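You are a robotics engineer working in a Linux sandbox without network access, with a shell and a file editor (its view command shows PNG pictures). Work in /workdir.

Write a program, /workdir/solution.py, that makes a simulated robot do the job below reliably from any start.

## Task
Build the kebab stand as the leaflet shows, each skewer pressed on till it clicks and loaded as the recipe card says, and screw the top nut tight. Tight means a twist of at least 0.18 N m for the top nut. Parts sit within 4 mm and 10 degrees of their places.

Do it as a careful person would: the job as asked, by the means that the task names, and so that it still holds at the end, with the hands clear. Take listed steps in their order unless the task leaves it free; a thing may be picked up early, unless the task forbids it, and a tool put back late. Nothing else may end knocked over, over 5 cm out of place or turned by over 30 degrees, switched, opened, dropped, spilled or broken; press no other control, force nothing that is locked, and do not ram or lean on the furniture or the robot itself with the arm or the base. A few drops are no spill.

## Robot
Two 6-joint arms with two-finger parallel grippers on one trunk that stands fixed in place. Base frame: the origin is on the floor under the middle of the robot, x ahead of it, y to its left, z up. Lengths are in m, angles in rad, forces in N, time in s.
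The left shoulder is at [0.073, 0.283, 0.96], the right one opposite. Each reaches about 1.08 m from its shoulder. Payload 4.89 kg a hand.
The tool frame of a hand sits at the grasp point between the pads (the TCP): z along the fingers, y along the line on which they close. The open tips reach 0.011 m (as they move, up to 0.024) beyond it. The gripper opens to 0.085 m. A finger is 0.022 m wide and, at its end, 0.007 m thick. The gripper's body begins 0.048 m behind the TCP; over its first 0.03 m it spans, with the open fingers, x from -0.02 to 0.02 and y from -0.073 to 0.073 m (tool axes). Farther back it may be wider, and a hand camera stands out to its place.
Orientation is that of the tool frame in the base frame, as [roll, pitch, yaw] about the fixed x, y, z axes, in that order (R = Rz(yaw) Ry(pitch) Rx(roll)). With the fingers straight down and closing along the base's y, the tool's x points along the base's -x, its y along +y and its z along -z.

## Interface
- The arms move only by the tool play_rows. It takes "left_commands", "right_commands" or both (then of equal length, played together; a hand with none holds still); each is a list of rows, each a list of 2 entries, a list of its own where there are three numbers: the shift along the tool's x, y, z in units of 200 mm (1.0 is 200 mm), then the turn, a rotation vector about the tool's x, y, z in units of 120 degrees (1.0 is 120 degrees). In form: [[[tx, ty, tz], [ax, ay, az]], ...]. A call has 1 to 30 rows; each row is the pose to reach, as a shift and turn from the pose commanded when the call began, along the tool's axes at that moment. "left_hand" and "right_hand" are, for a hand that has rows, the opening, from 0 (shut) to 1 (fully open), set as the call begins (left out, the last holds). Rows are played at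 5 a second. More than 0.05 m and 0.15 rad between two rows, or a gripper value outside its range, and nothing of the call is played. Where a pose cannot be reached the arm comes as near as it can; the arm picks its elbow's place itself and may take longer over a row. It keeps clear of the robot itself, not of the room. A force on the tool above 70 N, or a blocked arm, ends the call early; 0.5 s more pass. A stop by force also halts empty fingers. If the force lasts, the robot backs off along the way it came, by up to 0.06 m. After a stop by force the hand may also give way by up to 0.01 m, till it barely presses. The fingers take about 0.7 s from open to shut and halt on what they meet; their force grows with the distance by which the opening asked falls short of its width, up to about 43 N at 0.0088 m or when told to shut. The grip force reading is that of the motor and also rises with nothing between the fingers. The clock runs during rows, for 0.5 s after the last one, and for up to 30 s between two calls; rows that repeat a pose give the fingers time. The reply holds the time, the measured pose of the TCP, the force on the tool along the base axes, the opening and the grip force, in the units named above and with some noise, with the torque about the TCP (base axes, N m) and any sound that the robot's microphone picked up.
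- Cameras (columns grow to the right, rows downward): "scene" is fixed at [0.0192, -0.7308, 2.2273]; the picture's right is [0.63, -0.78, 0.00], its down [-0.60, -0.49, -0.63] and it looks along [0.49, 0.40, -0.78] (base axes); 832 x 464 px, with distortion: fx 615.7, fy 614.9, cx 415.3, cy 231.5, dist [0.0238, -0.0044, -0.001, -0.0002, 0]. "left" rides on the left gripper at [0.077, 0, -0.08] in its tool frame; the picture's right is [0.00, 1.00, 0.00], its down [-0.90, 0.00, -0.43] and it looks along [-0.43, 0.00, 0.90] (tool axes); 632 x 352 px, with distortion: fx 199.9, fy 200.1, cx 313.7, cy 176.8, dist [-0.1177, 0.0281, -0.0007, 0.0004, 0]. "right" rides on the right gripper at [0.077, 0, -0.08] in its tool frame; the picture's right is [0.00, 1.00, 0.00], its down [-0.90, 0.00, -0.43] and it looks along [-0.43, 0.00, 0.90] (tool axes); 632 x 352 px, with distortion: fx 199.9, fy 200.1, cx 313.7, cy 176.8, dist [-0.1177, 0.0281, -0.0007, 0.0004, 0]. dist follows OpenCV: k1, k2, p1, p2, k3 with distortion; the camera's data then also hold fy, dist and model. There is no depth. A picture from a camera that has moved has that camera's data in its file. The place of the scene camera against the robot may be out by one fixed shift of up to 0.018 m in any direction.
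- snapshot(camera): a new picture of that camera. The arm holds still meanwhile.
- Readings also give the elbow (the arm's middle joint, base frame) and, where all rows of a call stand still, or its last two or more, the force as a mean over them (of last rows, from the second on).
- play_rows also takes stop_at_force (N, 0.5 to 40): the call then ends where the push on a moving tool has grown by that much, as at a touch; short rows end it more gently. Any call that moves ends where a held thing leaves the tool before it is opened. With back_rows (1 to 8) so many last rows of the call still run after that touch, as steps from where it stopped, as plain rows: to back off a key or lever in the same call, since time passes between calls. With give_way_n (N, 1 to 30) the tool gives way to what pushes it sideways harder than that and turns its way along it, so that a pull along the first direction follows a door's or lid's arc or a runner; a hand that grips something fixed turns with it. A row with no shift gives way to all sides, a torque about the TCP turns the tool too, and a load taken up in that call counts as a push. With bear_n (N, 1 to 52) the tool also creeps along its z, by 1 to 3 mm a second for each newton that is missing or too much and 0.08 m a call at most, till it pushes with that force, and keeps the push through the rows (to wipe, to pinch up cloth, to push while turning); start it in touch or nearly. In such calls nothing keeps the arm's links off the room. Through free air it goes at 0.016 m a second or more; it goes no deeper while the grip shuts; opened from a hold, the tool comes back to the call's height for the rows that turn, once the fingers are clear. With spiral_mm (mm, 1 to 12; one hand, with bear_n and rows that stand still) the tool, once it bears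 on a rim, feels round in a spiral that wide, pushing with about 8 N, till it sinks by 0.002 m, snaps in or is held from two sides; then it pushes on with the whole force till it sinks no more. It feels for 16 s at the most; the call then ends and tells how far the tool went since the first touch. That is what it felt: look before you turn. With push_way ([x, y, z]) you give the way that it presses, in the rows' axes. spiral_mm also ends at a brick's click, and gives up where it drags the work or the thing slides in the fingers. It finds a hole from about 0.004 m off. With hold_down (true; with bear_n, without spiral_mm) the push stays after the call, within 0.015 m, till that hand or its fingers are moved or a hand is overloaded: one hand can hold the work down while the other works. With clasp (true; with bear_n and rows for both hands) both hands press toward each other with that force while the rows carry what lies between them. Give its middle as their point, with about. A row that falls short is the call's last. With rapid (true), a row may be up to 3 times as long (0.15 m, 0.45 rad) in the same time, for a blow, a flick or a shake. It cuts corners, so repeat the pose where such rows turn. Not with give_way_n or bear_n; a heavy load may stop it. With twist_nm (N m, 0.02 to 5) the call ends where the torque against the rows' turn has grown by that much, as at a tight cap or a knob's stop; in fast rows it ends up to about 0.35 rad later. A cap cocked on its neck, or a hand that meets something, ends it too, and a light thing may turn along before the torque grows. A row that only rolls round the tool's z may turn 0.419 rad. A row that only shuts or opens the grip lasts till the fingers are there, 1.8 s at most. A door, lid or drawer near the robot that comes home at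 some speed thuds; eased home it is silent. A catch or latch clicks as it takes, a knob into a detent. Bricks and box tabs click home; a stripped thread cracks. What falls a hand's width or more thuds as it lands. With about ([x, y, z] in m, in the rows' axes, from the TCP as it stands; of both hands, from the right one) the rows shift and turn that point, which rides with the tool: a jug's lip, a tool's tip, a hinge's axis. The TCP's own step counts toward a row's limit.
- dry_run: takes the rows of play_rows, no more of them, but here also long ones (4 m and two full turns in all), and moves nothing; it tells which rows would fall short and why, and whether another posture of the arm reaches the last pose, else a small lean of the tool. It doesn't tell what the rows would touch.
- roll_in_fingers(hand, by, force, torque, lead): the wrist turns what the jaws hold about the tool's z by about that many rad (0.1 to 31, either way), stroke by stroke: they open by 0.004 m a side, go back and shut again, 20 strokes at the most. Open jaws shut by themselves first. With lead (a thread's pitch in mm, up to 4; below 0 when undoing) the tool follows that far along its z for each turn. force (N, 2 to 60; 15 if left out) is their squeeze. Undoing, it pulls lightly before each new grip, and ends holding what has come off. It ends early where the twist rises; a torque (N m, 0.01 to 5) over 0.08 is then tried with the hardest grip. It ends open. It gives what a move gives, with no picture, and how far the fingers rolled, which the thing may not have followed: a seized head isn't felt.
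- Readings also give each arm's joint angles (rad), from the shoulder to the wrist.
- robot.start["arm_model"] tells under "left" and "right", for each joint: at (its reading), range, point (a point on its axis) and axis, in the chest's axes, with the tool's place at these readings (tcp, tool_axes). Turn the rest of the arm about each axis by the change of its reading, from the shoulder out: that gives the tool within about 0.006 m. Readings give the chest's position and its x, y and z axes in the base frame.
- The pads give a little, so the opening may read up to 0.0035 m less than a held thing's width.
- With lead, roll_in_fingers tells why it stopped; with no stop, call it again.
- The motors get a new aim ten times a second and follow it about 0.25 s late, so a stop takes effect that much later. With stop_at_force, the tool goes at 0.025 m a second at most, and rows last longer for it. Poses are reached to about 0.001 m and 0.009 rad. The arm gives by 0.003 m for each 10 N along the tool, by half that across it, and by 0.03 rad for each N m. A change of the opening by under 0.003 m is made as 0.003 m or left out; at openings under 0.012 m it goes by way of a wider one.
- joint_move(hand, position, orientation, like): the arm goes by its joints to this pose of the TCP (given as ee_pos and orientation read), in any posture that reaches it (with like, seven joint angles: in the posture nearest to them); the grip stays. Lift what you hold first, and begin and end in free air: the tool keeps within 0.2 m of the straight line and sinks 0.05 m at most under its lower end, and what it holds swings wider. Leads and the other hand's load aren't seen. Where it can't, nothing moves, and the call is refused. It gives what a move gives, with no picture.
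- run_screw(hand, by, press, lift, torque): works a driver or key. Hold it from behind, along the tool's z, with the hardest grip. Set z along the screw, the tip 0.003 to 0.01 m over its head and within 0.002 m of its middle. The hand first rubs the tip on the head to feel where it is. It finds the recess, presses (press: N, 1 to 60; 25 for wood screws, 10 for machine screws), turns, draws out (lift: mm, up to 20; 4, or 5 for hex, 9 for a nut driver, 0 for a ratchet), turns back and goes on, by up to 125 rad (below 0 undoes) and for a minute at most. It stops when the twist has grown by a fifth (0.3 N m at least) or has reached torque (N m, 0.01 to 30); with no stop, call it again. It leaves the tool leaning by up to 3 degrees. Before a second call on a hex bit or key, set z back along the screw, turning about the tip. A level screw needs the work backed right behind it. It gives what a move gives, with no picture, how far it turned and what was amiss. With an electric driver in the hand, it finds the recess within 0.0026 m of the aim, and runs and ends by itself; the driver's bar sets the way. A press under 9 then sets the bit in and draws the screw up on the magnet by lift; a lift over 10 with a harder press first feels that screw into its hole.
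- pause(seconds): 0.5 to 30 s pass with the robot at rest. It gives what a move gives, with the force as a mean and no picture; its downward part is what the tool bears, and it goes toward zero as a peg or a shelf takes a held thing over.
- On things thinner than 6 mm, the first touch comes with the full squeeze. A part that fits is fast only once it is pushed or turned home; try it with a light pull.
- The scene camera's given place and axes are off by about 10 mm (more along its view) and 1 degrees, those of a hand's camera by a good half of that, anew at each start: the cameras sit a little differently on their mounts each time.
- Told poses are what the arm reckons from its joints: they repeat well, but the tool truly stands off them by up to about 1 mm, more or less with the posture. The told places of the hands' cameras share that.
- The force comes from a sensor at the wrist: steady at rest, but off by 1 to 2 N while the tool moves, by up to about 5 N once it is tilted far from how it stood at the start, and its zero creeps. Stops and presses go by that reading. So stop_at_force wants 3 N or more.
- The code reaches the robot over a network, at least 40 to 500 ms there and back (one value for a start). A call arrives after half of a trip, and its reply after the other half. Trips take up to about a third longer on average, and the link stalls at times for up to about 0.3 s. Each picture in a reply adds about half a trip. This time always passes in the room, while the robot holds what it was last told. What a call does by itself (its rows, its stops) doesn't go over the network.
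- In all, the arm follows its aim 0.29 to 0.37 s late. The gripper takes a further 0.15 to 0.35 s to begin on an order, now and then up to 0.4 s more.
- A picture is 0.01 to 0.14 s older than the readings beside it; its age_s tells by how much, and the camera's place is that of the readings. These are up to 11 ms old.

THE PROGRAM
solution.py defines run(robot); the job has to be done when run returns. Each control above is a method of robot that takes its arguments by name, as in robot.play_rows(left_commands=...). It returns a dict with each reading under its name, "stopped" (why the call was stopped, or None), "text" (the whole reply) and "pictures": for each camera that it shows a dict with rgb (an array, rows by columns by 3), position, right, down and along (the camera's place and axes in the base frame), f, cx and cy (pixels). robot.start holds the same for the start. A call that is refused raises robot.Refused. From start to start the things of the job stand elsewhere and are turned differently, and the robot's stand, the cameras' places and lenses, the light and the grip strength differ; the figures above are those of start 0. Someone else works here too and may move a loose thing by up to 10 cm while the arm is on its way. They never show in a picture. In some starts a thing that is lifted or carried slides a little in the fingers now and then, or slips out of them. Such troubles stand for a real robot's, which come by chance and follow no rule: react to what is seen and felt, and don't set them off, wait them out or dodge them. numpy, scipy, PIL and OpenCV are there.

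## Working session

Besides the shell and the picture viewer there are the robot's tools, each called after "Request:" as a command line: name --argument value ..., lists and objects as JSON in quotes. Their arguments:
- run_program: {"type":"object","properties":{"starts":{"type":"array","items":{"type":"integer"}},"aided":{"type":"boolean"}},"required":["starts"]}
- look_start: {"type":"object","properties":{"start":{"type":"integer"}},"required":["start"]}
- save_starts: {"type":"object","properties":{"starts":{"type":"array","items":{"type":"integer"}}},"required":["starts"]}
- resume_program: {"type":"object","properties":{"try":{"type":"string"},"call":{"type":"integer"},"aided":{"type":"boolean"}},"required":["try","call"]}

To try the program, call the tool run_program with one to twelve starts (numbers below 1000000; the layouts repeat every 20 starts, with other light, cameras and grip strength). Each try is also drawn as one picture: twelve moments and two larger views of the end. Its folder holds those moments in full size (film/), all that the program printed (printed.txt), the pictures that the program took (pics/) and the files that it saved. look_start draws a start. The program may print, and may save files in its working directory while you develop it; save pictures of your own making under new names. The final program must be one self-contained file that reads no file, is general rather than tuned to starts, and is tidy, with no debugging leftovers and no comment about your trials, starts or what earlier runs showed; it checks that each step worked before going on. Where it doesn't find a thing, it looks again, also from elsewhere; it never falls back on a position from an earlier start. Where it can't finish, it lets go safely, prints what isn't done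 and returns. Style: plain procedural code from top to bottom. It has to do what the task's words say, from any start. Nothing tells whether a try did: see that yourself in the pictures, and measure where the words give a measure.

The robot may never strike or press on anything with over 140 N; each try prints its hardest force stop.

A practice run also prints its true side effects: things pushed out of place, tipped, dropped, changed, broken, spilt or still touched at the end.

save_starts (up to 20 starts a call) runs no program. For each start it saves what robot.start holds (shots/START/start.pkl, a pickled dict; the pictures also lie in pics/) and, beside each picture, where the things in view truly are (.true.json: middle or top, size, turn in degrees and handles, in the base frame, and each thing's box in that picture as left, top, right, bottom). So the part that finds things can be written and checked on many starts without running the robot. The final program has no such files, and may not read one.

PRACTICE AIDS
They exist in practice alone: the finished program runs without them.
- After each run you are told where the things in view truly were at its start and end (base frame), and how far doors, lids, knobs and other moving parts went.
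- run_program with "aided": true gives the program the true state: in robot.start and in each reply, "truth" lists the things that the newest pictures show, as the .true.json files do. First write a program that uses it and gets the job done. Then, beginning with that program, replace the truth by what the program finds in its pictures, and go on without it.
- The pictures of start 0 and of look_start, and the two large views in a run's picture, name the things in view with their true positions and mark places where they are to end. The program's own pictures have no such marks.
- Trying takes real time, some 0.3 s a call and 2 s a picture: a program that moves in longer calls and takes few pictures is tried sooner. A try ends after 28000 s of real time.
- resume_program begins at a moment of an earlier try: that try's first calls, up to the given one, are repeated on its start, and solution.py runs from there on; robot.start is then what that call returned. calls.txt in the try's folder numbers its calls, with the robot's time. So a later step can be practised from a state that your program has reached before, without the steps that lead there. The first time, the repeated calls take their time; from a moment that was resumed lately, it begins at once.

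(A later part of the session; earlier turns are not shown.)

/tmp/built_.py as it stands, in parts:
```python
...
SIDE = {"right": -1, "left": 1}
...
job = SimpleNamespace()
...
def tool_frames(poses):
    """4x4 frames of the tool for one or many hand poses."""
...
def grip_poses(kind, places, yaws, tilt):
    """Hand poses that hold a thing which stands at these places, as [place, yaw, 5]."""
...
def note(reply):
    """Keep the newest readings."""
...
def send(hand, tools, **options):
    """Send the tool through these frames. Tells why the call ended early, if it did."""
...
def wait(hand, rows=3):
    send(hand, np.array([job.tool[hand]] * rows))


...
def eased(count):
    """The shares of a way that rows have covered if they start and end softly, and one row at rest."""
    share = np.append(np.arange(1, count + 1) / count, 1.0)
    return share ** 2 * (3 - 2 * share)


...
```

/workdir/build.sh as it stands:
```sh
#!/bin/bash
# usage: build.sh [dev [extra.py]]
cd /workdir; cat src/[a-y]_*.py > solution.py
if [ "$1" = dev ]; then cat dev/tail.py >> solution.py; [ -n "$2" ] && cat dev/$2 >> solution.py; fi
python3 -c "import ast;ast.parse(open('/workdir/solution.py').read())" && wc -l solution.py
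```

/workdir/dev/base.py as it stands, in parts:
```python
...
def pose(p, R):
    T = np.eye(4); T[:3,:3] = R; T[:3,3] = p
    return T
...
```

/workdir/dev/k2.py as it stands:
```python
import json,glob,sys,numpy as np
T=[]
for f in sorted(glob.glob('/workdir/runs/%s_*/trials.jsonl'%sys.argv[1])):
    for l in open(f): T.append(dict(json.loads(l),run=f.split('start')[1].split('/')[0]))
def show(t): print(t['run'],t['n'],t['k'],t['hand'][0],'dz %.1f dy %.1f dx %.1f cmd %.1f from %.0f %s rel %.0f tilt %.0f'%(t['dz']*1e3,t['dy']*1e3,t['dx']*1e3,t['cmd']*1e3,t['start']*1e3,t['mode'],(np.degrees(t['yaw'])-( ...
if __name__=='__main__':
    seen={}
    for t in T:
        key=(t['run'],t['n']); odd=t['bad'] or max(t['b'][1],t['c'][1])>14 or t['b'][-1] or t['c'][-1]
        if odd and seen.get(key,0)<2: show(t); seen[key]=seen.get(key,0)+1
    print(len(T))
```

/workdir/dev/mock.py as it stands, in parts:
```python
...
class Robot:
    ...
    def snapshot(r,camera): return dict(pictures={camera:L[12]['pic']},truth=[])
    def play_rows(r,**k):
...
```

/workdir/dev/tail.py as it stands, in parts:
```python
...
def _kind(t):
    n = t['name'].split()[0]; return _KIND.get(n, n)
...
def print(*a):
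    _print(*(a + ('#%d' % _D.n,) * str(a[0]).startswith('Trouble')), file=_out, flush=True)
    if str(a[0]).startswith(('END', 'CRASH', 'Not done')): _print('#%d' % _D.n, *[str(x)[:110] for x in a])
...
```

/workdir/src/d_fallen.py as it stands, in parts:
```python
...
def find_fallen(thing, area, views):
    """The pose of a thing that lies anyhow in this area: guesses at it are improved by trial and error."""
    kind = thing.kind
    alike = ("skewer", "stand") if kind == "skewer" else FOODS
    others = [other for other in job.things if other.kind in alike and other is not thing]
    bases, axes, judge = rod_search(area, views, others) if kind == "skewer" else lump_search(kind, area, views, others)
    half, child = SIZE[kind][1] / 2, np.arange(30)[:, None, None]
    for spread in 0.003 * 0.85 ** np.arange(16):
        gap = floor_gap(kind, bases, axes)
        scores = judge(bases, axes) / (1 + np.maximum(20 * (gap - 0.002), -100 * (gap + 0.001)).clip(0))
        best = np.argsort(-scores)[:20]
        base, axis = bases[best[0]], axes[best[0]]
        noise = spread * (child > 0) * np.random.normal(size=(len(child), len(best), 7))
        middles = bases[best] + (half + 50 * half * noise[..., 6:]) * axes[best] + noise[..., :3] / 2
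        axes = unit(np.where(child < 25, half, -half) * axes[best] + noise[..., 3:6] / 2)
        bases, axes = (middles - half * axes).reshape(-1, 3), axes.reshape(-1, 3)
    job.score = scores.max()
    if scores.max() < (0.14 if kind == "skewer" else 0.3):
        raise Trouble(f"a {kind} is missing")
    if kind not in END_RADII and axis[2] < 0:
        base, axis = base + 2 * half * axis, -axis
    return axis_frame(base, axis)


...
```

```bash
cd /workdir && cat > dev/x6.py <<'E'
import json as _json
def _tomato(hand, place):
    tr = job.robot.snapshot(camera=hand).get('truth') or []
    tr = [t for t in tr if _kind(t) == 'tomato' and np.linalg.norm(np.subtract(t['centre'][:2], place[:2])) < 0.03]
    return tr[0] if tr else None
def _line(r, hand, t0): return '%.2f w%.1f F%.1f (%.1f %.1f %.1f)' % (r['clock'] - t0, r[hand + '_gripper_width'] * 1e3, r[hand + '_gripper_force'], *r[hand + '_wrist_force'])
def _run(robot):
    job.robot, job.held, job.clicked = robot, None, False
    job.tool, job.pose, job.width = {}, {}, {}; note(robot.start)
    hand = min(SIDE, key=lambda h: job.pose[h][2]); raw = robot.robot
    for k in range(8):
        t = _tomato(hand, job.pose[hand]); print(t)
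        aim = grip_poses('tomato', [[*t['centre'][:2], t['foot_top_z'][0]]], [job.pose[hand][3]], job.pose[hand][4])[0, 0]
        send(hand, tool_frames(job.pose[hand] + np.outer(eased(7), aim - job.pose[hand])), **{hand + '_hand': 0.075 / 0.085})
        t0 = job.reply['clock']
        r = raw.play_rows(**{hand + '_commands': [[[0, 0, -0.006], [0, 0, 0]]], hand + '_hand': 0.0355 / 0.085}); print(_line(r, hand, t0))
        for i in range(14):
            r = raw.dry_run(**{hand + '_commands': [[[0, 0, -0.01], [0, 0, 0]]]})
            if k == 0 and i == 0: print(r.keys(), r['text'])
            if hand + '_gripper_width' not in r: r = raw.snapshot(camera=hand)
            print(_line(r, hand, t0))
        note(r); wait(hand); print('final', _line(job.reply, hand, t0)); raw.snapshot(camera=hand)
        if job.reply[hand + '_gripper_force'] < 0.6: break
def _verdict(robot): return ''
E
./build.sh dev x6.py
```

```text
1938 solution.py
```

Request:
resume_program --try "041_start1045" --call 47 --aided true

```text
start 1045: the program ran to its end; ended at 125 s after 5 calls; force stops 0; side effects: kebab tomato3 is still touched; picture: runs/042_start1045/film.png
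truly, at the start (base frame, m): kebab stand middle [0.84, -0.05, 0.826], turned -90.0 degrees; corn wheel middle [0.851, 0.111, 0.757], turned -7.0 degrees; onion round middle [0.982, -0.03, 0.748], turned -92.0 degrees; courgette round middle [1.03, 0.152, 0.749], turned 87.0 degrees; tomato chunk middle [0.935, 0.153, 0.759], turned 71.0 degrees; courgette round middle [0.694, 0.354, 0.757], turned 56.0 degrees; tomato chunk middle [0.795, 0.391, 0.759], turned 76.0 degrees; corn wheel middle [0.685, 0.263, 0.76], turned 87.0 degrees; onion round middle [0.681, 0.06, 0.748], turned 88.0 degrees; onion round middle [0.874, 0.36, 0.756], turned -43.0 degrees; courgette round middle [0.871, 0.225, 0.757], turned 123.0 degrees; tomato chunk middle [0.703, 0.139, 0.759], turned -36.0 degrees; corn wheel middle [0.991, 0.472, 0.753], turned 92.0 degrees; three-armed holder middle [0.851, -0.275, 0.749], turned 104.0 degrees; butter cup middle [0.809, -0.444, 0.751], turned -95.0 degrees; upright skewer middle [0.715, -0.234, 0.811], turned -91.0 degrees
truly, at the end (base frame, m): kebab stand middle [0.84, -0.05, 0.826], turned -90.0 degrees; corn wheel middle [0.851, 0.111, 0.757], turned -7.0 degrees; onion round middle [0.982, -0.03, 0.748], turned -92.0 degrees; courgette round middle [1.03, 0.152, 0.749], turned 87.0 degrees; tomato chunk middle [0.935, 0.153, 0.759], turned 71.0 degrees; courgette round middle [0.694, 0.354, 0.757], turned 56.0 degrees; tomato chunk middle [0.795, 0.391, 0.759], turned 76.0 degrees; corn wheel middle [0.685, 0.263, 0.76], turned 87.0 degrees; onion round middle [0.681, 0.06, 0.748], turned 88.0 degrees; onion round middle [0.874, 0.36, 0.756], turned -43.0 degrees; courgette round middle [0.871, 0.225, 0.757], turned 123.0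 degrees; tomato chunk middle [0.703, 0.14, 0.759], turned -36.0 degrees; corn wheel middle [0.991, 0.472, 0.753], turned 92.0 degrees; three-armed holder middle [0.851, -0.275, 0.749], turned 104.0 degrees; butter cup middle [0.809, -0.444, 0.751], turned -95.0 degrees; upright skewer middle [0.715, -0.234, 0.811], turned -91.0 degrees
#2 CRASH KeyError('clock')
#2 END real 67
```

```bash
cd /workdir && cat runs/042_start1045/log.txt
```

```text
{'name': 'tomato chunk', 'centre': [0.703, 0.139, 0.759], 'size': [0.04, 0.04, 0.022], 'yaw': -36.0, 'tilt': 0, 'foot_top_z': [0.748, 0.77]}
  #2 t123 r hand=0.882 [0.703  0.1395 0.7745] F [0.1, 0.1, 0.2] Tz -0.01 w 0.0752 0.0  
1.50 w37.1 F5.6 (0.6 0.5 1.4)
dict_keys(['stopped', 'text', 'every row is in reach', 'truth', 'pictures']) every row is in reach
CRASH KeyError('clock')
 Traceback (most recent call last):
  File "solution.py", line 1881, in run
    try: _run(_Proxy(robot))
         ~~~~^^^^^^^^^^^^^^^
  File "solution.py", line 1935, in _run
    print(_line(r, hand, t0))
          ~~~~~^^^^^^^^^^^^^
  File "solution.py", line 1920, in _line
    def _line(r, hand, t0): return '%.2f w%.1f F%.1f (%.1f %.1f %.1f)' % (r['clock'] - t0, r[hand + '_gripper_width'] * 1e3, r[hand + '_gripper_force'], *r[hand + '_wrist_force'])
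                                                                          ~^^^^^^^^^
KeyError: 'clock'

END real 67 
```

```bash
cd /workdir && ls runs/041_start1045/pics | tail -30; python3 - <<'E'
from PIL import Image
import glob
fs=sorted(glob.glob('/workdir/runs/041_start1045/pics/*.png'))[-12:]
W=Image.new('RGB',(4*400,3*400))
for i,f in enumerate(fs):
    im=Image.open(f).convert('RGB'); W.paste(im.crop((244,150,384,290)).resize((400,400),Image.LANCZOS),(i%4*400,i//4*400))
W.save('/tmp/a.png')
E
```

```text
049_left.json
049_left.png
052_left.json
052_left.png
054_left.json
054_left.png
061_right.json
061_right.png
067_right.json
067_right.png
073_right.json
073_right.png
080_left.json
080_left.png
086_left.json
086_left.png
092_left.json
092_left.png
098_left.json
098_left.png
104_left.json
104_left.png
109_left.json
109_left.png
115_left.json
115_left.png
120_left.json
120_left.png
126_left.json
126_left.png
```

View /tmp/a.png

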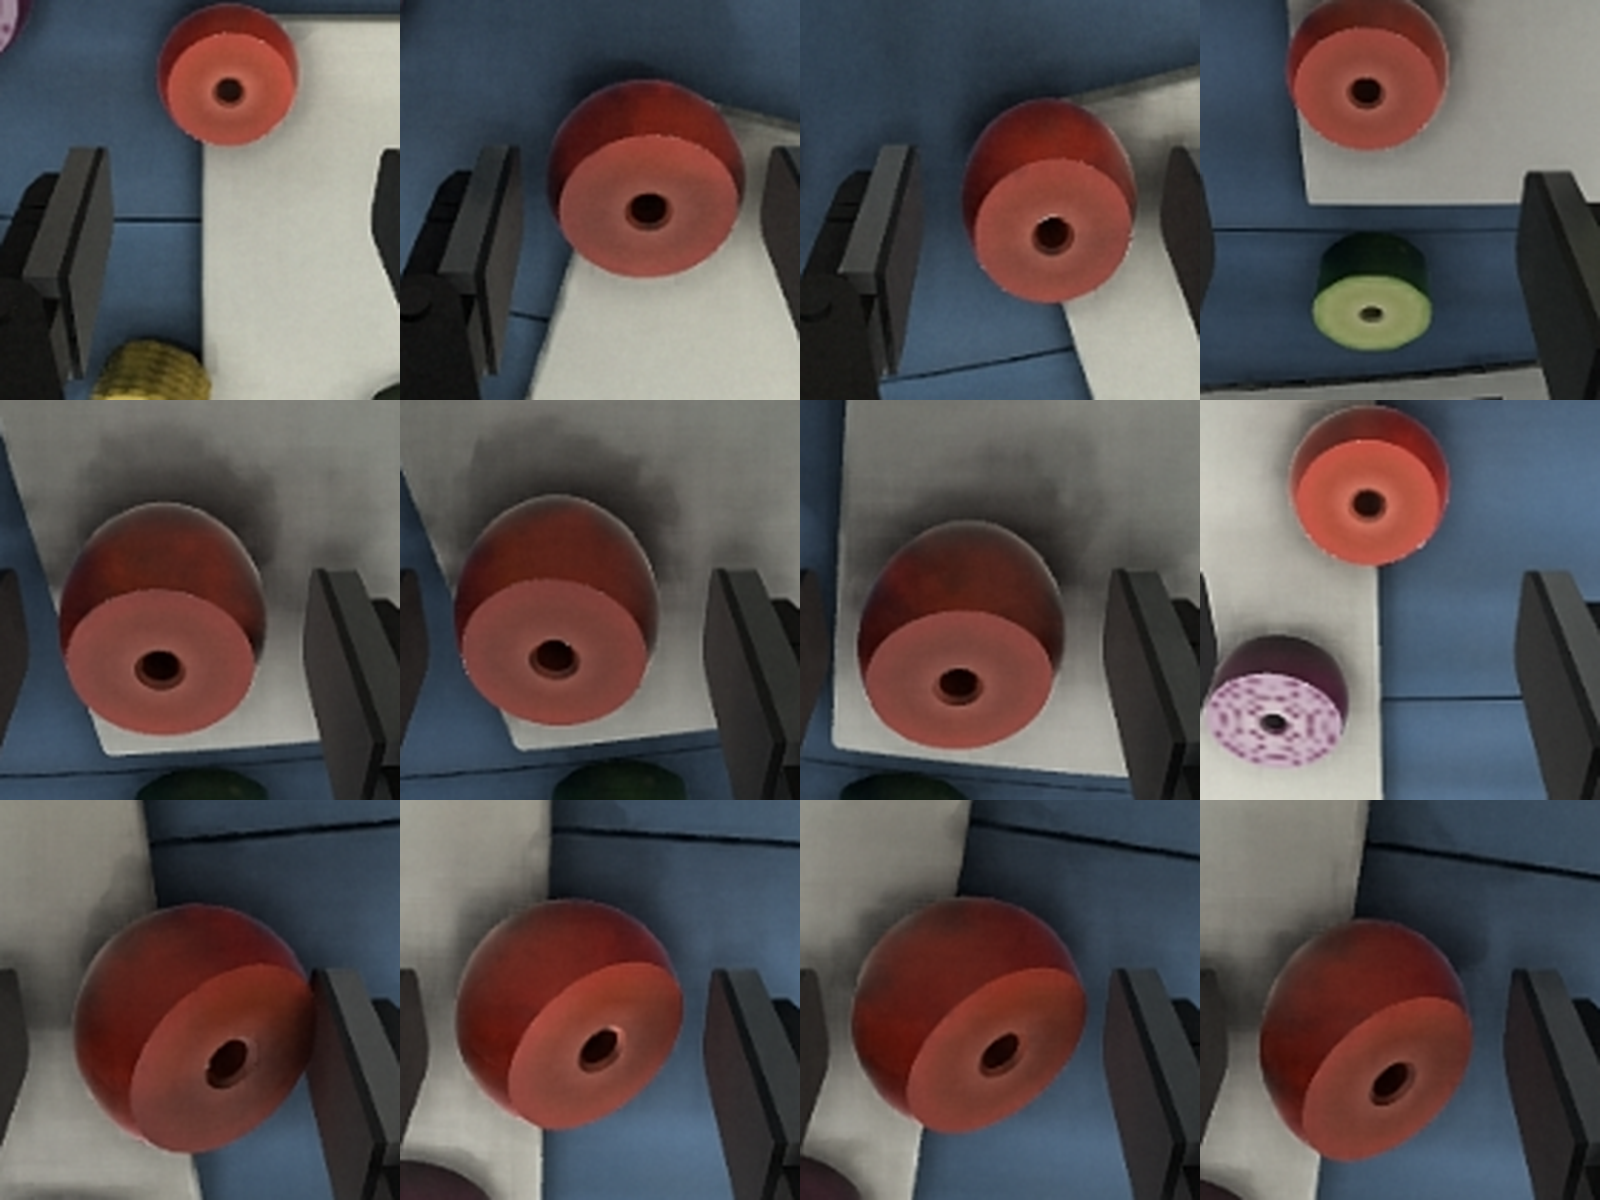

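```bash
cd /workdir && python3 - <<'E'
import re,glob,collections,numpy as np
for f in sorted(glob.glob('runs/040_*/log.txt')):
    L=open(f).read().split('\n'); D=collections.defaultdict(list); kind=None
    for i,l in enumerate(L):
        m=re.search(r'TAKE (\w+)',l)
        if m: kind=m.group(1); first=True
        m=re.search(r'#\d+ t\d+ (\w) hand=([\d.]+) .* w ([\d.]+) ([\d.]+)',l)
        if m and kind and first and float(m.group(4))>1.5:
            m2=re.search(r' w ([\d.]+) ([\d.]+)',L[i+1])
            if m2: D[kind].append((m.group(1),round(float(m.group(2))*85,1),round(float(m2.group(1))*1e3,1),float(m2.group(2)))); first=False
    print(f[5:18],' | '.join('%s %.0f: '%(k[:3],v[0][1])+' '.join('%s%.1f/%.0f'%(x[0],x[2],x[3]) for x in v[:3]) for k,v in D.items() if k in('corn','courgette','tomato','cup','nut')))
E
```

```text
040_start1040 cou 36: r38.8/10 l38.8/9 l38.8/11 | cor 43: l47.6/16 l47.2/16 l47.2/16 | tom 34: l36.8/8 l36.8/9 l36.4/9 | cup 48: r51.9/19 | nut 0: r33.6/41
040_start1041 cor 43: r46.7/18 l47.1/20 l47.5/20 | cou 36: l38.8/11 r38.8/10 l38.4/11 | tom 34: l36.5/10 l36.1/9 l36.5/8 | cup 48: r52.8/22 | nut 0: r33.1/38
040_start1042 cor 43: l47.7/15 r47.7/12 l47.1/15 | cou 36: l38.7/6 l38.7/9 r38.7/6 | tom 34: l36.9/8 r36.9/8 r36.9/7 | cup 48: r53.7/18 | nut 0: r33.6/37
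040_start1043 cor 43: r47.2/16 r47.9/21 r47.5/17 | cou 36: l39.2/8 l38.5/11 r38.9/8 | tom 34: r36.7/9 r36.4/7 l36.4/8 | cup 48: r51.8/16 | nut 0: r33.5/43
040_start1044 cor 43: l47.4/14 l47.4/14 l47.7/15 | cou 36: l39.2/8 l39.2/8 l39.2/8 | tom 34: l37.4/8 l37.4/10 l37.4/9 | cup 48: r52.9/18 | nut 0: r33.7/38
040_start1045 cor 43: l47.4/21 l47.7/22 l47.7/22 | cou 36: l38.7/12 l38.7/13 l38.7/12 | tom 34: r35.8/8 l36.5/9
040_start1046 cor 43: l47.1/13 l47.1/11 l47.7/12 | cou 36: l39.3/8 l39.3/9 l39.3/9 | tom 34: l36.9/7 l37.2/8 l36.9/6 | cup 48: r52.5/19 | nut 0: r33.6/33
040_start1047 cor 43: r47.6/15 r47.9/16 r47.6/15 | cou 36: r39.2/8 l38.8/9 l39.2/9 | tom 34: l36.4/8 r36.7/8 l36.7/8 | cup 48: r53.2/20 | nut 0: r33.6/40
040_start1048 cor 43: r47.7/17 l47.7/17 r47.7/20 | cou 36: l39.0/9 l39.0/9 r39.0/9 | tom 34: r36.8/7 l36.8/9 l36.8/8 | cup 48: r53.1/21 | nut 0: r33.6/35
040_start1049 cor 43: r48.1/20 l46.7/16 l47.1/16 | cou 36: r38.4/9 l38.8/11 l38.8/8 | tom 34: l36.9/8 r36.9/9 r36.9/12 | cup 48: r52.4/16 | nut 0: r33.6/42
040_start1050 cor 43: l47.3/19 l47.6/19 r48.1/23 | cou 36: l38.9/10 l38.9/10 l38.9/10 | tom 34: l36.5/10 l36.8/10 l36.5/12 | cup 48: r53.6/23 | nut 0: r33.6/40
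040_start1051 cor 43: r47.3/16 r47.3/16 l47.3/16 | cou 36: r38.5/10 r38.7/9 l38.7/12 | tom 34: l36.3/8 r36.7/10 l36.3/7 | cup 48: r52.8/21 | nut 0: r33.7/41
```

```bash
cd /workdir && python3 - <<'E'
import re,glob,collections,numpy as np
W={'corn':(46.3,48.5),'onion':(42,45.5),'courgette':(38,40.5),'tomato':(35.6,38.6),'cup':(51,54.5)}
N=collections.Counter()
for f in sorted(glob.glob('runs/0*/log.txt')):
    if f.startswith('runs/041'): continue
    L=open(f).read().split('\n'); kind=None
    for i,l in enumerate(L):
        m=re.search(r'TAKE (\w+)',l)
        if m: kind=m.group(1); cnt=0
        m=re.search(r'#(\d+) t(\d+) (\w) hand=([\d.]+) .* w ([\d.]+) ([\d.]+)',l)
        if m and kind in W:
            cnt+=1; cmd=float(m.group(4))*85; w=float(m.group(5))*1e3; F=float(m.group(6))
            if cnt<=4 and cmd<W[kind][1]-1 and cmd>W[kind][0]-7:
                N[kind]+=1
                if not W[kind][0]<=w<=W[kind][1] or F>5.5*(w-cmd)+3 or F<1.5*(w-cmd)-1.5 or F<0.6:
                    m2=re.search(r' w ([\d.]+) ([\d.]+)',L[i+1])
                    print(f[5:-8],kind,'#'+m.group(1),'cmd %.1f w %.1f F %.1f'%(cmd,w,F),m2 and m2.groups())
print(N)
E
```

```text
014_start0 courgette #455 cmd 38.0 w 39.4 F 11.1 None
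014_start10 courgette #183 cmd 38.0 w 39.2 F 13.1 None
014_start10 tomato #298 cmd 37.0 w 43.6 F 1.5 None
014_start10 tomato #346 cmd 37.0 w 32.0 F 16.0 None
014_start10 tomato #396 cmd 37.0 w 36.8 F 0.1 None
014_start10 tomato #446 cmd 37.0 w 36.8 F 0.0 None
014_start10 tomato #494 cmd 37.0 w 36.8 F 0.1 None
026_start13 tomato #441 cmd 34.0 w 34.8 F 3.6 ('0.0348', '4.3')
026_start14 tomato #239 cmd 34.0 w 33.6 F 0.0 ('0.0336', '0.0')
026_start15 onion #222 cmd 40.0 w 40.3 F 0.1 ('0.0403', '0.1')
034_start1005 tomato #311 cmd 34.0 w 39.5 F 1.3 ('0.0335', '0.2')
034_start1005 tomato #360 cmd 34.0 w 34.1 F 0.6 ('0.0341', '1.1')
034_start1005 tomato #412 cmd 34.0 w 34.3 F 0.1 ('0.0343', '0.0')
034_start1005 tomato #463 cmd 34.0 w 34.1 F 0.8 ('0.0341', '0.1')
034_start1005 tomato #513 cmd 34.0 w 34.3 F 0.0 ('0.0343', '0.1')
034_start1005 tomato #563 cmd 34.0 w 34.1 F 0.8 ('0.0341', '0.6')
034_start1005 tomato #614 cmd 34.0 w 34.3 F 0.1 ('0.0343', '0.1')
034_start1005 tomato #662 cmd 34.0 w 34.3 F 0.2 ('0.0343', '0.8')
034_start1006 corn #197 cmd 43.0 w 43.2 F 0.1 ('0.0432', '0.1')
034_start1008 tomato #391 cmd 34.0 w 34.6 F 0.0 ('0.0346', '0.1')
034_start1008 tomato #443 cmd 34.0 w 34.6 F 0.2 ('0.0346', '0.0')
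034_start1008 tomato #494 cmd 34.0 w 34.6 F 0.0 ('0.0346', '0.1')
034_start1008 tomato #549 cmd 34.0 w 34.6 F 0.0 ('0.0346', '0.1')
034_start1008 tomato #597 cmd 34.0 w 34.6 F 0.1 ('0.0346', '0.0')
034_start1008 tomato #651 cmd 34.0 w 34.6 F 0.2 ('0.0346', '0.0')
034_start1008 tomato #702 cmd 34.0 w 34.6 F 0.0 ('0.0346', '0.2')
034_start1008 tomato #754 cmd 34.0 w 34.6 F 0.1 ('0.0346', '0.2')
034_start1014 corn #134 cmd 43.0 w 43.2 F 0.1 ('0.0432', '0.0')
034_start1017 tomato #310 cmd 34.0 w 34.4 F 0.1 ('0.0344', '0.1')
034_start1017 tomato #362 cmd 34.0 w 34.4 F 0.0 ('0.0344', '0.1')
034_start1017 tomato #414 cmd 34.0 w 34.4 F 0.0 ('0.0344', '0.0')
034_start1017 tomato #466 cmd 34.0 w 34.4 F 0.1 ('0.0344', '0.0')
034_start1017 tomato #516 cmd 34.0 w 34.4 F 0.1 ('0.0344', '0.0')
034_start1017 tomato #568 cmd 34.0 w 34.4 F 0.1 ('0.0344', '0.0')
034_start1017 tomato #620 cmd 34.0 w 34.4 F 0.1 ('0.0344', '0.1')
034_start1017 tomato #670 cmd 34.0 w 34.4 F 0.0 ('0.0344', '0.1')
035_start1015 onion #93 cmd 40.0 w 40.3 F 0.1 ('0.0403', '0.0')
038_start1038 onion #747 cmd 40.0 w 40.5 F 0.1 ('0.0405', '0.0')
040_start1045 tomato #266 cmd 34.0 w 33.6 F 0.1 ('0.0336', '0.2')
040_start1045 tomato #416 cmd 34.0 w 36.8 F 0.1 ('0.0346', '0.0')
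040_start1045 tomato #465 cmd 34.0 w 34.6 F 0.1 ('0.0346', '0.1')
040_start1045 tomato #517 cmd 34.0 w 34.6 F 0.2 ('0.0346', '0.1')
040_start1045 tomato #568 cmd 34.0 w 34.6 F 0.1 ('0.0346', '0.0')
040_start1045 tomato #617 cmd 34.0 w 34.6 F 0.0 ('0.0346', '0.1')
040_start1045 tomato #668 cmd 34.0 w 33.9 F 0.1 ('0.0339', '0.1')
040_start1045 tomato #719 cmd 34.0 w 33.9 F 0.1 ('0.0339', '0.0')
040_start1045 tomato #768 cmd 34.0 w 33.9 F 0.1 ('0.0339', '0.0')
040_start1051 courgette #234 cmd 36.0 w 36.1 F 0.2 ('0.0361', '0.1')
Counter({'tomato': 175, 'corn': 156, 'courgette': 146, 'onion': 146, 'cup': 49})
```

```bash
cd /workdir/dev && python3 - <<'E'
import sys; sys.argv=['k2','041']
from k2 import *
import collections
G=collections.defaultdict(list)
for t in T: G[t['run'],t['n']].append(t)
for key,ts in G.items():
    trip=np.median([t['c'][8]-t['b'][8]-1.1 for t in ts])
    rows={'one':1,'rows':2,'rise':4}
    print(key,' '.join('%s%.0f%s'%(t['mode'][:2][-1],10*(t['b'][8]-t['a'][8]-trip-0.5-0.2*rows[t['mode']]),'*' if t['c'][1]<0.6 or t['b'][0]>0.04 or t['b'][1]>14 else '') for t in ts))
E
```

```text
('1005', 0) n2 o12 o4 i4 i5 n4 n5 n4 i6*
('1005', 1) i5 n12 i9* i4 i7*
('1005', 2) o11* o4* n5* o4 o3*
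('1008', 0) n6 i6 n4 i4 o7 n4 o4 i5 n6 i7* i4 o5 n4 o4 o4 i4 i4 n7 n4 n4 n7 i2 o4 n4 n4 i17*
('1008', 1) n11 i4 o6 i6 n6 i6 i4 o6 o6 i4 n6 n13 o5 n17* n6 o5 n4 n4 n3*
('1008', 2) o4 n4* n6* i4 n6 o4*
('1017', 1) o6 i8*
('1017', 2) o3 n10 o11*
('1044', 0) i5 i7 i7 o5 i7 o5 i6 o7 o4 n5 n5 i4 i7 o5 i5 n7 n14* i5*
('1044', 1) n3 n6 n4 o3 n4 i6 i10 i5 n4 n5 i4 n3 o4 n4 i5 i5 n13* o4* o4 i4* i4*
('1044', 2) n4 o3 o6 o4 o8 i3 n6 i3 o4 n4 i10 i4 i10 i4 n14 o4 n10 o4 n4 i4 o12 n4 o5 n4 o4 n6 i4 i4 n4 i4 o4 o3 o4 o4 i6 o4 i6 i4 n4 o4 i4 i3 n5 i3 i3
('1045', 0) o4 o11*
('1045', 1) i7* n7* i2*
('1045', 2) i3 o3* o3 n15*
('1050', 0) i6 o6 n6* n4 o10*
('1050', 1) o4 o7 i8 o10 o4 o10 o6 i4 o6 i4 n4 o2 n6 o7 o6 n6 o4 n4 n6 i5 o4 n6 n4 o12* n4 n4* n4* i4* o4*
('1050', 2) o10 i4 n6 i6 o13 o4 n8 o12 n2 n4 i2 o2* n8 i4 o4 i4 n11* i4* i4*
('14', 0) o4 o4 n6 n4 n6 o6 n6 o5 o6 i4 o6 o4 n2 o6 o4 i4 o4 n12 i2 i2 n8 n6 n4 o4 n4 o6 i4 o4 i4 n4 o6 i4 i6 o4 n11* i6*
('14', 1) i5 o4 n4 i4 o6 i4 i5 n4 o5 i4 n5 o4 o4 o4 o5 o4 i4 n4 o6 i4 i6 n4 o11* i4*
('14', 2) o6 o6 n4 i4 n6 i4 n6 i4 i4 n4 n6 i4 i7 o4 o4 n4 o4 o4 o4 n4 i6 n5 o4 o4 i2 i6 o4 o4 i4 o6 i4 i4 i5 i12 n4 o4 i6 i8 n5 i6 n4 i6 n4 o4 i4
('9', 0) n15 o4 o4 i11 i4 i7 n4 o6 n7 o6 i7 o4 i4 n13 o7 n5 n4 n8 i4 o4 n4 o14*
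('9', 1) i6 i6 n6 i5 o4 n7 i6 i4 i4* i5 i6 n4 o9* o5*
('9', 2) o4 o6 n6 i6 o10 i3 o15 i6 i5 n12*
```

```bash
cd /workdir && python3 - <<'E'
s=open('dev/x6.py').read()
s=s.replace("t['foot_top_z'][0]]]","t['foot_top_z'][0] + 0.008]]").replace("[0, 0, -0.006]","[0, 0, 0.04]")
s=s.replace("""            r = raw.dry_run(**{hand + '_commands': [[[0, 0, -0.01], [0, 0, 0]]]})
            if k == 0 and i == 0: print(r.keys(), r['text'])
            if hand + '_gripper_width' not in r: r = raw.snapshot(camera=hand)
""","""            r = raw.snapshot(camera=hand)
            if k == 0 and i == 0: print(r.keys(), r['text'])
""").replace('range(14)','range(16)')
open('dev/x6.py','w').write(s)
E
./build.sh dev x6.py
```

```text
1937 solution.py
```

Request:
resume_program --try "041_start1045" --call 47 --aided true

```text
start 1045: the program ran to its end; ended at 125 s after 4 calls; force stops 0; side effects: kebab tomato3 is still touched; picture: runs/043_start1045/film.png
truly, at the start (base frame, m): kebab stand middle [0.84, -0.05, 0.826], turned -90.0 degrees; corn wheel middle [0.851, 0.111, 0.757], turned -7.0 degrees; onion round middle [0.982, -0.03, 0.748], turned -92.0 degrees; courgette round middle [1.03, 0.152, 0.749], turned 87.0 degrees; tomato chunk middle [0.935, 0.153, 0.759], turned 71.0 degrees; courgette round middle [0.694, 0.354, 0.757], turned 56.0 degrees; tomato chunk middle [0.795, 0.391, 0.759], turned 76.0 degrees; corn wheel middle [0.685, 0.263, 0.76], turned 87.0 degrees; onion round middle [0.681, 0.06, 0.748], turned 88.0 degrees; onion round middle [0.874, 0.36, 0.756], turned -43.0 degrees; courgette round middle [0.871, 0.225, 0.757], turned 123.0 degrees; tomato chunk middle [0.703, 0.139, 0.759], turned -36.0 degrees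; corn wheel middle [0.991, 0.472, 0.753], turned 92.0 degrees; three-armed holder middle [0.851, -0.275, 0.749], turned 104.0 degrees; butter cup middle [0.809, -0.444, 0.751], turned -95.0 degrees; upright skewer middle [0.715, -0.234, 0.811], turned -91.0 degrees
truly, at the end (base frame, m): kebab stand middle [0.84, -0.05, 0.826], turned -90.0 degrees; corn wheel middle [0.851, 0.111, 0.757], turned -7.0 degrees; onion round middle [0.982, -0.03, 0.748], turned -92.0 degrees; courgette round middle [1.03, 0.152, 0.749], turned 87.0 degrees; tomato chunk middle [0.935, 0.153, 0.759], turned 71.0 degrees; courgette round middle [0.694, 0.354, 0.757], turned 56.0 degrees; tomato chunk middle [0.795, 0.391, 0.759], turned 76.0 degrees; corn wheel middle [0.685, 0.263, 0.76], turned 87.0 degrees; onion round middle [0.681, 0.06, 0.748], turned 88.0 degrees; onion round middle [0.874, 0.36, 0.756], turned -43.0 degrees; courgette round middle [0.871, 0.225, 0.757], turned 123.0 degrees; tomato chunk middle [0.703, 0.138, 0.759], turned -36.0 degrees; corn wheel middle [0.991, 0.472, 0.753], turned 92.0 degrees; three-armed holder middle [0.851, -0.275, 0.749], turned 104.0 degrees; butter cup middle [0.809, -0.444, 0.751], turned -95.0 degrees; upright skewer middle [0.715, -0.234, 0.811], turned -91.0 degrees
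#2 CRASH KeyError('clock')
#2 END real 4
```

```bash
cd /workdir && cut -c1-300 runs/043_start1045/log.txt | awk '/^[0-9]/{printf "%s %s %s | ", $1,$2,$3; next}{print ""; print}'
```

```text
{'name': 'tomato chunk', 'centre': [0.703, 0.139, 0.759], 'size': [0.04, 0.04, 0.022], 'yaw': -36.0, 'tilt': 0, 'foot_top_z': [0.748, 0.77]}

  #2 t123 r hand=0.882 [0.7039 0.1391 0.7828] F [-0.1, -0.4, 0.2] Tz 0.0 w 0.0752 0.0  
1.50 w37.1 F5.8 | 
dict_keys(['stopped', 'text', 'taken', 'truth', 'pictures']) taken

CRASH KeyError('clock')

 Traceback (most recent call last):

  File "solution.py", line 1881, in run

    try: _run(_Proxy(robot))

         ~~~~^^^^^^^^^^^^^^^

  File "solution.py", line 1934, in _run

    print(_line(r, hand, t0))

          ~~~~~^^^^^^^^^^^^^

  File "solution.py", line 1920, in _line

    def _line(r, hand, t0): return '%.2f w%.1f F%.1f (%.1f %.1f %.1f)' % (r['clock'] - t0, r[hand + '_gripper_width'] * 1e3, r[hand + '_gripper_force'], *r[hand + '_wrist_force'])

                                                                          ~^^^^^^^^^

KeyError: 'clock'



END real 4 
```

```bash
cd /workdir && python3 - <<'E'
import re,glob,collections,numpy as np
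D=collections.defaultdict(list)
for f in sorted(glob.glob('runs/040_*/log.txt')):
    T={int(l.split()[0]):float(l.split()[1]) for l in open(f.replace('log.txt','calls.txt')) if l[0].isdigit()}
    L=open(f).read().split('\n'); kind=None; ev=[]
    for i,l in enumerate(L):
        m=re.search(r'TAKE (\w+)',l)
        if m: kind=m.group(1)
        m=re.search(r'#(\d+) t\d+ (\w) hand=([\d.]+) .* w ([\d.]+) ([\d.]+)',l)
        if m and kind:
            n=int(m.group(1))
            if '#%d t'%(n+1) in L[i+1] and 'hand=' not in L[i+1] and 'stop=' not in L[i+1] and n+1 in T: ev.append((kind,T[n]-T[n-1],T[n+1]-T[n]))
            else: ev.append(('open',T[n]-T[n-1],np.nan))
    trip=np.nanmedian([e[2] for e in ev])-1.1
    for k,a,b in ev: D[k].append(round((a-trip-0.7)*10)); 
    for k,a,b in ev:
        if b==b: D['wait '+k].append(round((b-trip-1.1)*10))
for k,v in D.items(): print(k,len(v),sorted(collections.Counter(v).items()))
E
```

```text
open 819 [(-1, 13), (0, 38), (1, 18), (2, 16), (3, 98), (4, 318), (5, 66), (6, 163), (7, 36), (8, 38), (9, 4), (10, 7), (11, 3), (14, 1)]
courgette 45 [(3, 4), (4, 12), (5, 4), (6, 7), (9, 2), (10, 5), (11, 4), (12, 3), (13, 2), (14, 2)]
skewer 40 [(3, 5), (4, 16), (5, 4), (6, 15)]
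corn 42 [(3, 2), (4, 10), (5, 4), (6, 9), (10, 10), (11, 2), (12, 2), (13, 3)]
onion 40 [(3, 3), (4, 4), (5, 3), (6, 9), (8, 1), (9, 1), (10, 6), (11, 5), (12, 7), (14, 1)]
tomato 47 [(3, 3), (4, 14), (5, 5), (6, 8), (10, 2), (11, 3), (12, 6), (13, 3), (14, 2), (15, 1)]
holder 11 [(4, 4), (5, 3), (6, 4)]
cup 11 [(6, 4), (7, 1), (10, 2), (11, 1), (12, 3)]
nut 221 [(-1, 3), (0, 8), (3, 11), (4, 21), (5, 15), (6, 37), (7, 4), (8, 1), (9, 3), (10, 37), (11, 19), (12, 40), (13, 20), (16, 2)]
wait courgette 45 [(-1, 11), (0, 32), (1, 2)]
wait skewer 40 [(-1, 10), (0, 27), (1, 1), (2, 1), (3, 1)]
wait corn 42 [(-1, 7), (0, 34), (1, 1)]
wait onion 40 [(-1, 8), (0, 30), (1, 2)]
wait tomato 47 [(-7, 1), (-1, 6), (0, 33), (1, 5), (2, 1), (6, 1)]
wait holder 11 [(-1, 2), (0, 7), (1, 2)]
wait cup 11 [(-1, 2), (0, 9)]
wait nut 221 [(-1, 48), (0, 165), (1, 6), (2, 2)]
```

```bash
cd /workdir && for s in 0 10; do grep -E "TAKE (cou|tom|oni)|hand=0\.(4|5[0-9])|stop=" runs/014_start$s/log.txt | sed -E 's/\[[^]]*\]//g; s/STOP.*/S/; s/Tz [-0-9.]+//; s/ +/ /g' | awk '/TAKE/{printf "\n%s:", $5; n=0; next} {n++; if (n<8) printf " %s %s %s/%s;", $2,$4,$7*1000,$8}' | cut -c1-260; done
```

```text
courgette: t146 stop=4 55.1/0.0; t147 hand=0.447 39.4/5.2; t161 stop=4 39.4/3.7; t164 stop=3 39.4/3.7; t190 stop=4 19/0.1; t212 stop=4 4.8/40.5; t220 stop=4 4.8/39.9;
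onion: t655 stop=4 58.8/0.1; t657 hand=0.494 43.2/3.9; t671 stop=4 43.2/3.6; t674 stop=4 43.2/3.5;
courgette: t691 stop=4 54.7/0.0; t692 hand=0.447 39.1/4.6; t709 stop=4 39.1/4.8; t712 stop=4 39.1/4.5;
onion: t739 stop=4 58.8/0.2; t741 hand=0.494 43.5/4.5; t760 stop=4 43.5/4.3; t763 stop=4 43.5/5.0;
courgette: t782 stop=4 54.7/0.2; t784 hand=0.447 39.4/5.5;
courgette: t914 stop=4 54.7/0.1; t916 hand=0.447 39.4/5.3; t932 stop=4 39.4/4.0; t936 stop=4 39.4/5.2;
tomato: t965 stop=4 54.1/0.0; t968 hand=0.435 37.7/2.4; t980 stop=4 38.1/2.4; t983 stop=3 38.1/2.4;
tomato: t1009 stop=4 55.1/0.1; t1010 hand=0.435 38.1/3.4; t1028 stop=4 38.1/3.7; t1031 stop=4 38.1/3.5;
courgette: t1056 stop=4 54.4/0.0; t1058 hand=0.447 39.4/11.1; t1070 stop=4 39.4/5.6; t1073 stop=3 39.4/5.8;
courgette: t1099 stop=4 53.7/0.1; t1101 hand=0.447 39.4/5.9; t1118 stop=4 39.4/5.6; t1121 stop=4 39.4/5.4;
tomato: t1150 stop=4 55.1/0.0; t1153 hand=0.435 38.4/3.2;
tomato: t1281 stop=4 54.1/0.1; t1283 hand=0.435 38.1/3.1; t1300 stop=4 38.1/2.3; t1303 stop=4 38.1/2.4; t1330 stop=4 62.9/0.1; t1332 hand=0.529 47.6/10.1; t1351 stop=4 47.6/10.3;
tomato: t1382 stop=4 54.1/0.1; t1384 hand=0.435 38.1/3.6;
tomato: t1509 stop=4 54.4/0.0; t1510 hand=0.435 38.4/2.9; t1527 stop=4 38.4/2.6; t1529 stop=4 38.4/2.8; t1554 stop=4 61.9/0.0; t1556 hand=0.529 47.3/7.2; t1564 stop=4 47.3/7.5;
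onion: t1634 stop=4 59.2/0.0; t1637 hand=0.494 43.5/3.3; t1654 stop=4 43.5/3.2; t1656 stop=4 43.5/3.3; t1679 hand=0.447 38.1/0.1; t1685 stop=4 38.1/0.1; t1703 stop=4 24.1/42.9;
 t145 stop=4 18.8/0.0; t168 stop=4 4.8/31.3; t179 stop=4 0/27.7; t184 hand=0.471 40/0.0; t200 stop=4 18.8/0.2; t217 stop=4 4.8/31.0; t228 stop=4 0/27.2;
onion: t349 stop=4 59.2/0.1; t350 hand=0.494 44/3.9; t367 stop=4 44/3.8; t370 stop=4 44/3.6;
courgette: t391 stop=4 55.2/0.1; t394 hand=0.447 39.2/13.1;
courgette: t529 stop=4 55.2/0.0; t530 hand=0.447 40/4.8; t546 stop=4 40/4.3; t549 stop=4 40/4.2;
onion: t569 stop=4 59.6/0.1; t571 hand=0.494 43.6/5.2; t588 stop=4 43.6/5.2; t591 stop=4 43.6/5.3;
courgette: t612 stop=4 54.8/0.1; t614 hand=0.447 39.6/5.0; t632 stop=4 39.6/3.9; t635 stop=4 39.6/4.8;
tomato: t659 stop=4 55.2/0.1; t661 hand=0.435 43.6/1.5;
tomato: t791 stop=4 54.4/0.0; t792 hand=0.435 32/16.0; t794 hand=0.541 46/0.0;
tomato: t927 stop=4 54/0.0; t929 hand=0.435 36.8/0.1; t930 hand=0.598 50.8/0.0;
tomato: t1063 stop=4 54/0.1; t1065 hand=0.435 36.8/0.0; t1066 hand=0.598 50.8/0.1;
tomato: t1194 stop=4 54/0.0; t1196 hand=0.435 36.8/0.1; t1197 hand=0.598 50.8/0.1;
```

```bash
cd /workdir && python3 - <<'E'
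import re,glob,collections,numpy as np
for f in sorted(glob.glob('runs/040_*/log.txt')):
    T={int(l.split()[0]):float(l.split()[1]) for l in open(f.replace('log.txt','calls.txt')) if l[0].isdigit()}
    L=open(f).read().split('\n'); kind=None; ev=[]
    for i,l in enumerate(L):
        m=re.search(r'TAKE (\w+)',l)
        if m: kind=m.group(1)
        m=re.search(r'#(\d+) t\d+ (\w) hand=([\d.]+) .* w ([\d.]+) ([\d.]+)',l)
        if m and kind:
            n=int(m.group(1))
            if '#%d t'%(n+1) in L[i+1] and 'hand=' not in L[i+1] and 'stop=' not in L[i+1] and n+1 in T: ev.append((kind,T[n]-T[n-1],T[n+1]-T[n],'#%d t'%(n-1) in L[i-1],m.group(2)))
    trip=np.nanmedian([e[2] for e in ev])-1.1
    print(f[14:18],'trip %.1f'%trip,' '.join('%s%s%s%d'%(k[:3] if k!='nut' else '',h.upper()*(k!='nut'),'_' if p else '',round((a-trip-0.7)*10)) for k,a,b,p,h in ev))
E
grep -A8 "TAKE tomato" runs/040_start1045/log.txt | cut -c1-170 | head -40
```

```text
1040 trip 0.3 couR6 skeR_6 skeR_6 skeR6 corL_10 oniL_12 couL_4 oniL10 couL_9 tomL_5 couL_3 couL6 tomL4 corL_3 tomL_12 corL_4 corL_10 oniL8 holR_6 cupR_10 5 _-1 10 10 5 12 12 10 12 6 12 12 6 10 11 5 6 12 10 3
1041 trip 0.4 skeR_6 skeR_6 skeR4 corR_13 oniR_10 couL12 oniL10 couR_11 tomL12 couL13 tomL_11 corL6 tomL_14 corL_5 oniL_11 oniL_12 holR_6 cupR_12 _12 _0 10 11 13 3 12 4 10 6 3 4 6 5 6 5 10 10 5 11
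1042 trip 0.3 skeR_3 skeR4 skeR_5 corL_4 oniR_3 couL_5 oniL_5 couL_3 couR_4 tomL_4 couL_4 tomR_6 corR_4 tomR_6 corL_12 corR_4 oniL_6 holR4 cupR_6 13 _0 6 3 13 5 10 13 10 5 11 12 10 13 4 4 12 6 10 4
1043 trip 0.3 skeR_4 skeR_3 skeR_6 corR_3 oniR_3 couL_4 oniL_10 couL_10 tomR6 couR_4 couR_4 tomR_6 corR_6 tomL4 corR10 oniR_12 holR_6 cupR_7 _10 _-1 12 12 10 12 12 3 4 12 7 3 12 10 4 10 6 12 6 11
1044 trip 0.3 skeR_4 skeR_3 skeR_6 corL12 oniL_5 couL_4 oniL_6 couL_3 tomL6 couL5 tomL_11 corL10 tomL_14 corL6 oniL_6 holR_5 cupR_12 _5 _0 5 12 4 4 10 10 12 6 6 12 12 3 12 10 10 4 6 13
1045 trip 0.2 oniR_12 skeR_4 skeR_4 skeR_4 corL_4 oniR_12 couL_14 oniL_12 couL_14 tomL15 tomR_13 couL_12 tomL_12 corL_6 corL_4 tomL_10 tomL_4 tomL4 tomL_4 tomL_4 tomL_4 tomL_4 tomL_5
1046 trip 0.3 skeR_5 skeR3 skeR3 corL_10 oniL_6 couL_10 oniL_4 couL_10 tomL_6 couL_6 tomL_6 corL_5 tomL_3 corL_5 corL_10 oniR6 holR_5 cupR_6 6 _0 12 10 16 10 5 10 10 11 6 6 13 10 10 3 7 12 8 4
1047 trip 0.2 skeR6 skeR_4 skeR4 skeR_4 corR_6 oniR_11 couR_6 oniL_6 couL_9 tomL_4 couL_6 couR10 tomR_5 corR_4 tomL_6 corR_5 oniL_3 holR_6 cupR_10 _12 _-1 6 4 6 6 3 6 12 4 6 3 10 12 9 12 10 5 4 10
1048 trip 0.3 skeR5 skeR_6 skeR_6 skeR_4 corR_4 oniL_11 couL_11 oniL_6 couL_5 tomR_4 couR_4 tomL13 corL_6 tomL_4 corR_13 oniR_11 holR_4 cupR_11 _13 _0 11 13 5 5 11 11 13 11 11 16 11 6 13 11 13 13 12 6
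1049 trip 0.2 skeR_6 skeR_6 skeR_6 skeR_5 corR_6 oniR_5 oniR_14 couR_4 oniL_11 couL_11 tomL4 couL_4 tomR_5 corL_11 corL_11 tomR_11 corL_6 corR13 oniL_4 holR4 cupR_6 12 _0 13 11 11 4 13 6 6 13 11 13 6 11 13 13 11 4 4 13
1050 trip 0.2 skeR4 skeR_4 skeR4 skeR_4 corL_10 oniL10 couL_13 couL_12 oniL_12 couL_6 tomL_12 couL5 couL10 tomL_10 corL_4 tomL_13 corR_6 oniL_4 oniL_6 holR4 cupR_6 12 _0 12 12 10 4 12 6 4 7 12 4 6 10 10 12 6 6 12 7
1051 trip 0.3 skeR_4 skeR_6 skeR_6 corR_10 oniR10 couR_6 oniL4 oniR9 couR_3 couR_4 tomL4 tomR12 couL_11 couR4 tomL_3 tomR_3 corR_10 tomL_5 tomR12 corL_4 corR_10 oniL_6 holR_5 cupR_12 10 _0 6 6 6 5 6 10 12 6 11 3 6 12 4 6 10 9 9 12 10
#258 real 520 TAKE tomato [0.795 0.392 0.748] left tilt -5 yaw 80 -> 80 stand rel 0.843 cost 1.6
  #261 t546 l hand=0.635 [0.7959 0.3921 0.829 ] F [0.4, 0.1, -0.6] Tz 0.01 w 0.0547 0.1  
  #262 measure tomato q0.96 moved [-0.5 -0.2  0. ] 0.0 err [-0.3  0.4  0. ] tilt 0
  #264 t550 l stop=4 [0.795  0.3933 0.7741] F [0.1, -0.1, -0.5] Tz 0.03 w 0.0547 0.0  
  #266 t554 l hand=0.4 [0.7953 0.3919 0.775 ] F [0.0, -0.1, 0.0] Tz 0.02 w 0.0336 0.1 STOP  the held thing left the tool; the com 
  #267 t556 l  [0.7954 0.3919 0.7752] F [0.0, -0.1, -0.3] Tz 0.02 w 0.0336 0.2  
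  #268 t557 l  [0.7954 0.3919 0.7752] F [-0.2, -0.2, -0.4] Tz 0.02 w 0.0336 0.0  
Trouble: the fingers have not got the tomato. #268
#268 real 538 BACK_OFF 
--
#310 real 623 TAKE tomato [0.703 0.14  0.748] right tilt 0 yaw 90 -> 90 stand rel 0.821 cost 1.6
  #312 t666 r hand=0.635 [0.7028 0.1392 0.8288] F [0.0, -0.3, 1.0] Tz 0.0 w 0.0541 0.0  
  #313 measure tomato q1.00 moved [-0.6 -0.7  0. ] 0.0 err [-0.8 -0.   0. ] tilt 0
  #315 t671 r stop=4 [0.7023 0.1389 0.7743] F [-0.3, -0.6, 0.7] Tz 0.02 w 0.0541 0.1  
  #316 t673 r hand=0.4 [0.7023 0.1388 0.7747] F [-0.1, -0.4, 0.4] Tz 0.02 w 0.0358 8.0  
  #317 t675 r  [0.7023 0.1388 0.7747] F [-0.1, -0.5, 1.1] Tz 0.03 w 0.0358 7.5  
  #318 measure tomato q0.75 moved [-0.3 -0.3  0. ] 0.0 err [-1.1 -0.3  0. ] tilt 0
  #322 held tomato in bring_over_rod: err [-1.1  0.2  0. ] tilt 0
  #322 measure stand q1.00 moved [ 0.3 -0.2  0. ] -0.0 err [-0.7  1.4  0. ] yaw 0.1 tilt 0
--
#348 real 695 TAKE tomato [0.795 0.392 0.748] left tilt 15 yaw 10 -> 10 stand rel 0.844 cost 1.9
  #350 t742 l hand=0.635 [0.7924 0.3914 0.8304] F [0.4, -0.3, -0.4] Tz -0.01 w 0.0547 0.1  
  #351 measure tomato q0.62 moved [ 0.6 -0.5  0. ] 0.0 err [0.9 0.3 0. ] tilt 0
  #353 t748 l stop=4 [0.7924 0.3903 0.7755] F [0.9, -0.1, -0.1] Tz 0.01 w 0.0547 0.0  
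  #354 t750 l hand=0.4 [0.7923 0.3902 0.7759] F [0.7, 0.1, -0.3] Tz -0.01 w 0.0365 8.8  
  #355 t751 l  [0.7924 0.3902 0.7759] F [0.5, 0.1, 0.0] Tz -0.01 w 0.0365 8.7  
  #356 measure tomato q0.64 moved [0.8 0.9 0. ] 0.0 err [1.7 1.2 0. ] tilt 0
  #360 held tomato in bring_over_rod: err [ 1.9  2.2 -0.1] tilt 1
  #360 measure stand q0.97 moved [ 0.2 -0.3  0. ] 0.3 err [0.2 1.1 0. ] yaw 0.3 tilt 0
--
#408 real 790 TAKE tomato [0.935 0.154 0.748] left tilt -5 yaw 100 -> 100 stand rel 0.838 cost 1.1
  #412 t859 l hand=0.635 [0.9355 0.1543 0.8285] F [0.7, 0.1, -0.5] Tz 0.01 w 0.0544 0.0  
  #413 measure tomato q0.94 moved [-0.2 -1.   0. ] 0.0 err [-0.1 -0.1  0. ] tilt 0
  #415 t864 l stop=4 [0.9348 0.1541 0.7748] F [0.2, -0.7, -0.6] Tz 0.02 w 0.0544 0.0  
  #416 t866 l hand=0.4 [0.9343 0.1543 0.7738] F [0.3, -0.1, -1.2] Tz 0.02 w 0.0368 0.1  
  #417 t867 l  [0.9349 0.1545 0.7748] F [0.2, 0.1, -0.6] Tz 0.01 w 0.0346 0.0 STOP  the held thing left the tool; the com 
Trouble: the fingers have not got the tomato. #417
#417 real 804 BACK_OFF 
  #418 t868 l hand=0.572 [0.9349 0.1544 0.7748] F [0.4, -0.1, -0.5] Tz 0.01 w 0.0483 0.1  
--
```

```bash
cd /workdir && python3 - <<'E'
import re,glob,collections,numpy as np
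G=collections.defaultdict(list); M=collections.defaultdict(list)
for f in sorted(glob.glob('runs/0*/log.txt')):
    s=int(f.split('start')[1].split('/')[0].split('_')[0])
    for l in open(f):
        m=re.search(r'#(\d+) t\d+ (\w) hand=([\d.]+) .* w ([\d.]+) ([\d.]+)',l)
        if m:
            cmd=float(m.group(3))*85; w=float(m.group(4))*1e3; F=float(m.group(5))
            if 2.2<w-cmd<6 and cmd>30 and F>4: G[s].append(F/(w-cmd))
            if cmd==0 and w>20: M[s].append(F)
print(' '.join('%d:%.1f/%.0f'%(s,np.median(G[s]),np.median(M[s] or [0])) for s in sorted(G,key=lambda s:-np.median(G[s]))))
E
grep -h "real" runs/041_*/log.txt | grep END
```

```text
1005:4.6/0 1022:4.6/38 1045:4.5/0 1041:4.4/38 1004:4.3/43 1015:4.1/40 1017:3.9/33 1049:3.9/43 1051:3.8/42 1014:3.8/41 11:3.8/43 7:3.7/33 1043:3.7/43 1050:3.6/40 1040:3.6/41 10:3.6/34 1006:3.6/39 13:3.5/34 8:3.5/0 1001:3.5/43 1036:3.4/38 1038:3.4/43 1048:3.4/36 12:3.4/33 1:3.4/45 9:3.3/36 1047:3.3/40 15:3.2/39 1019:3.2/37 1003:3.2/36 1013:3.1/40 0:3.1/43 2:3.0/33 1008:2.9/0 3:2.9/0 1044:2.8/38 14:2.8/39 5:2.8/38 1009:2.8/35 1046:2.7/33 1042:2.7/37 4:2.7/37 6:2.4/32 1027:2.4/32
END real 271 8 4 4
END real 465 25 18 5
END real 156 1 2
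END real 630 17 20 44
END real 200 1 2 3
END real 433 4 28 18
END real 838 35 23 44
END real 412 21 13 9
```

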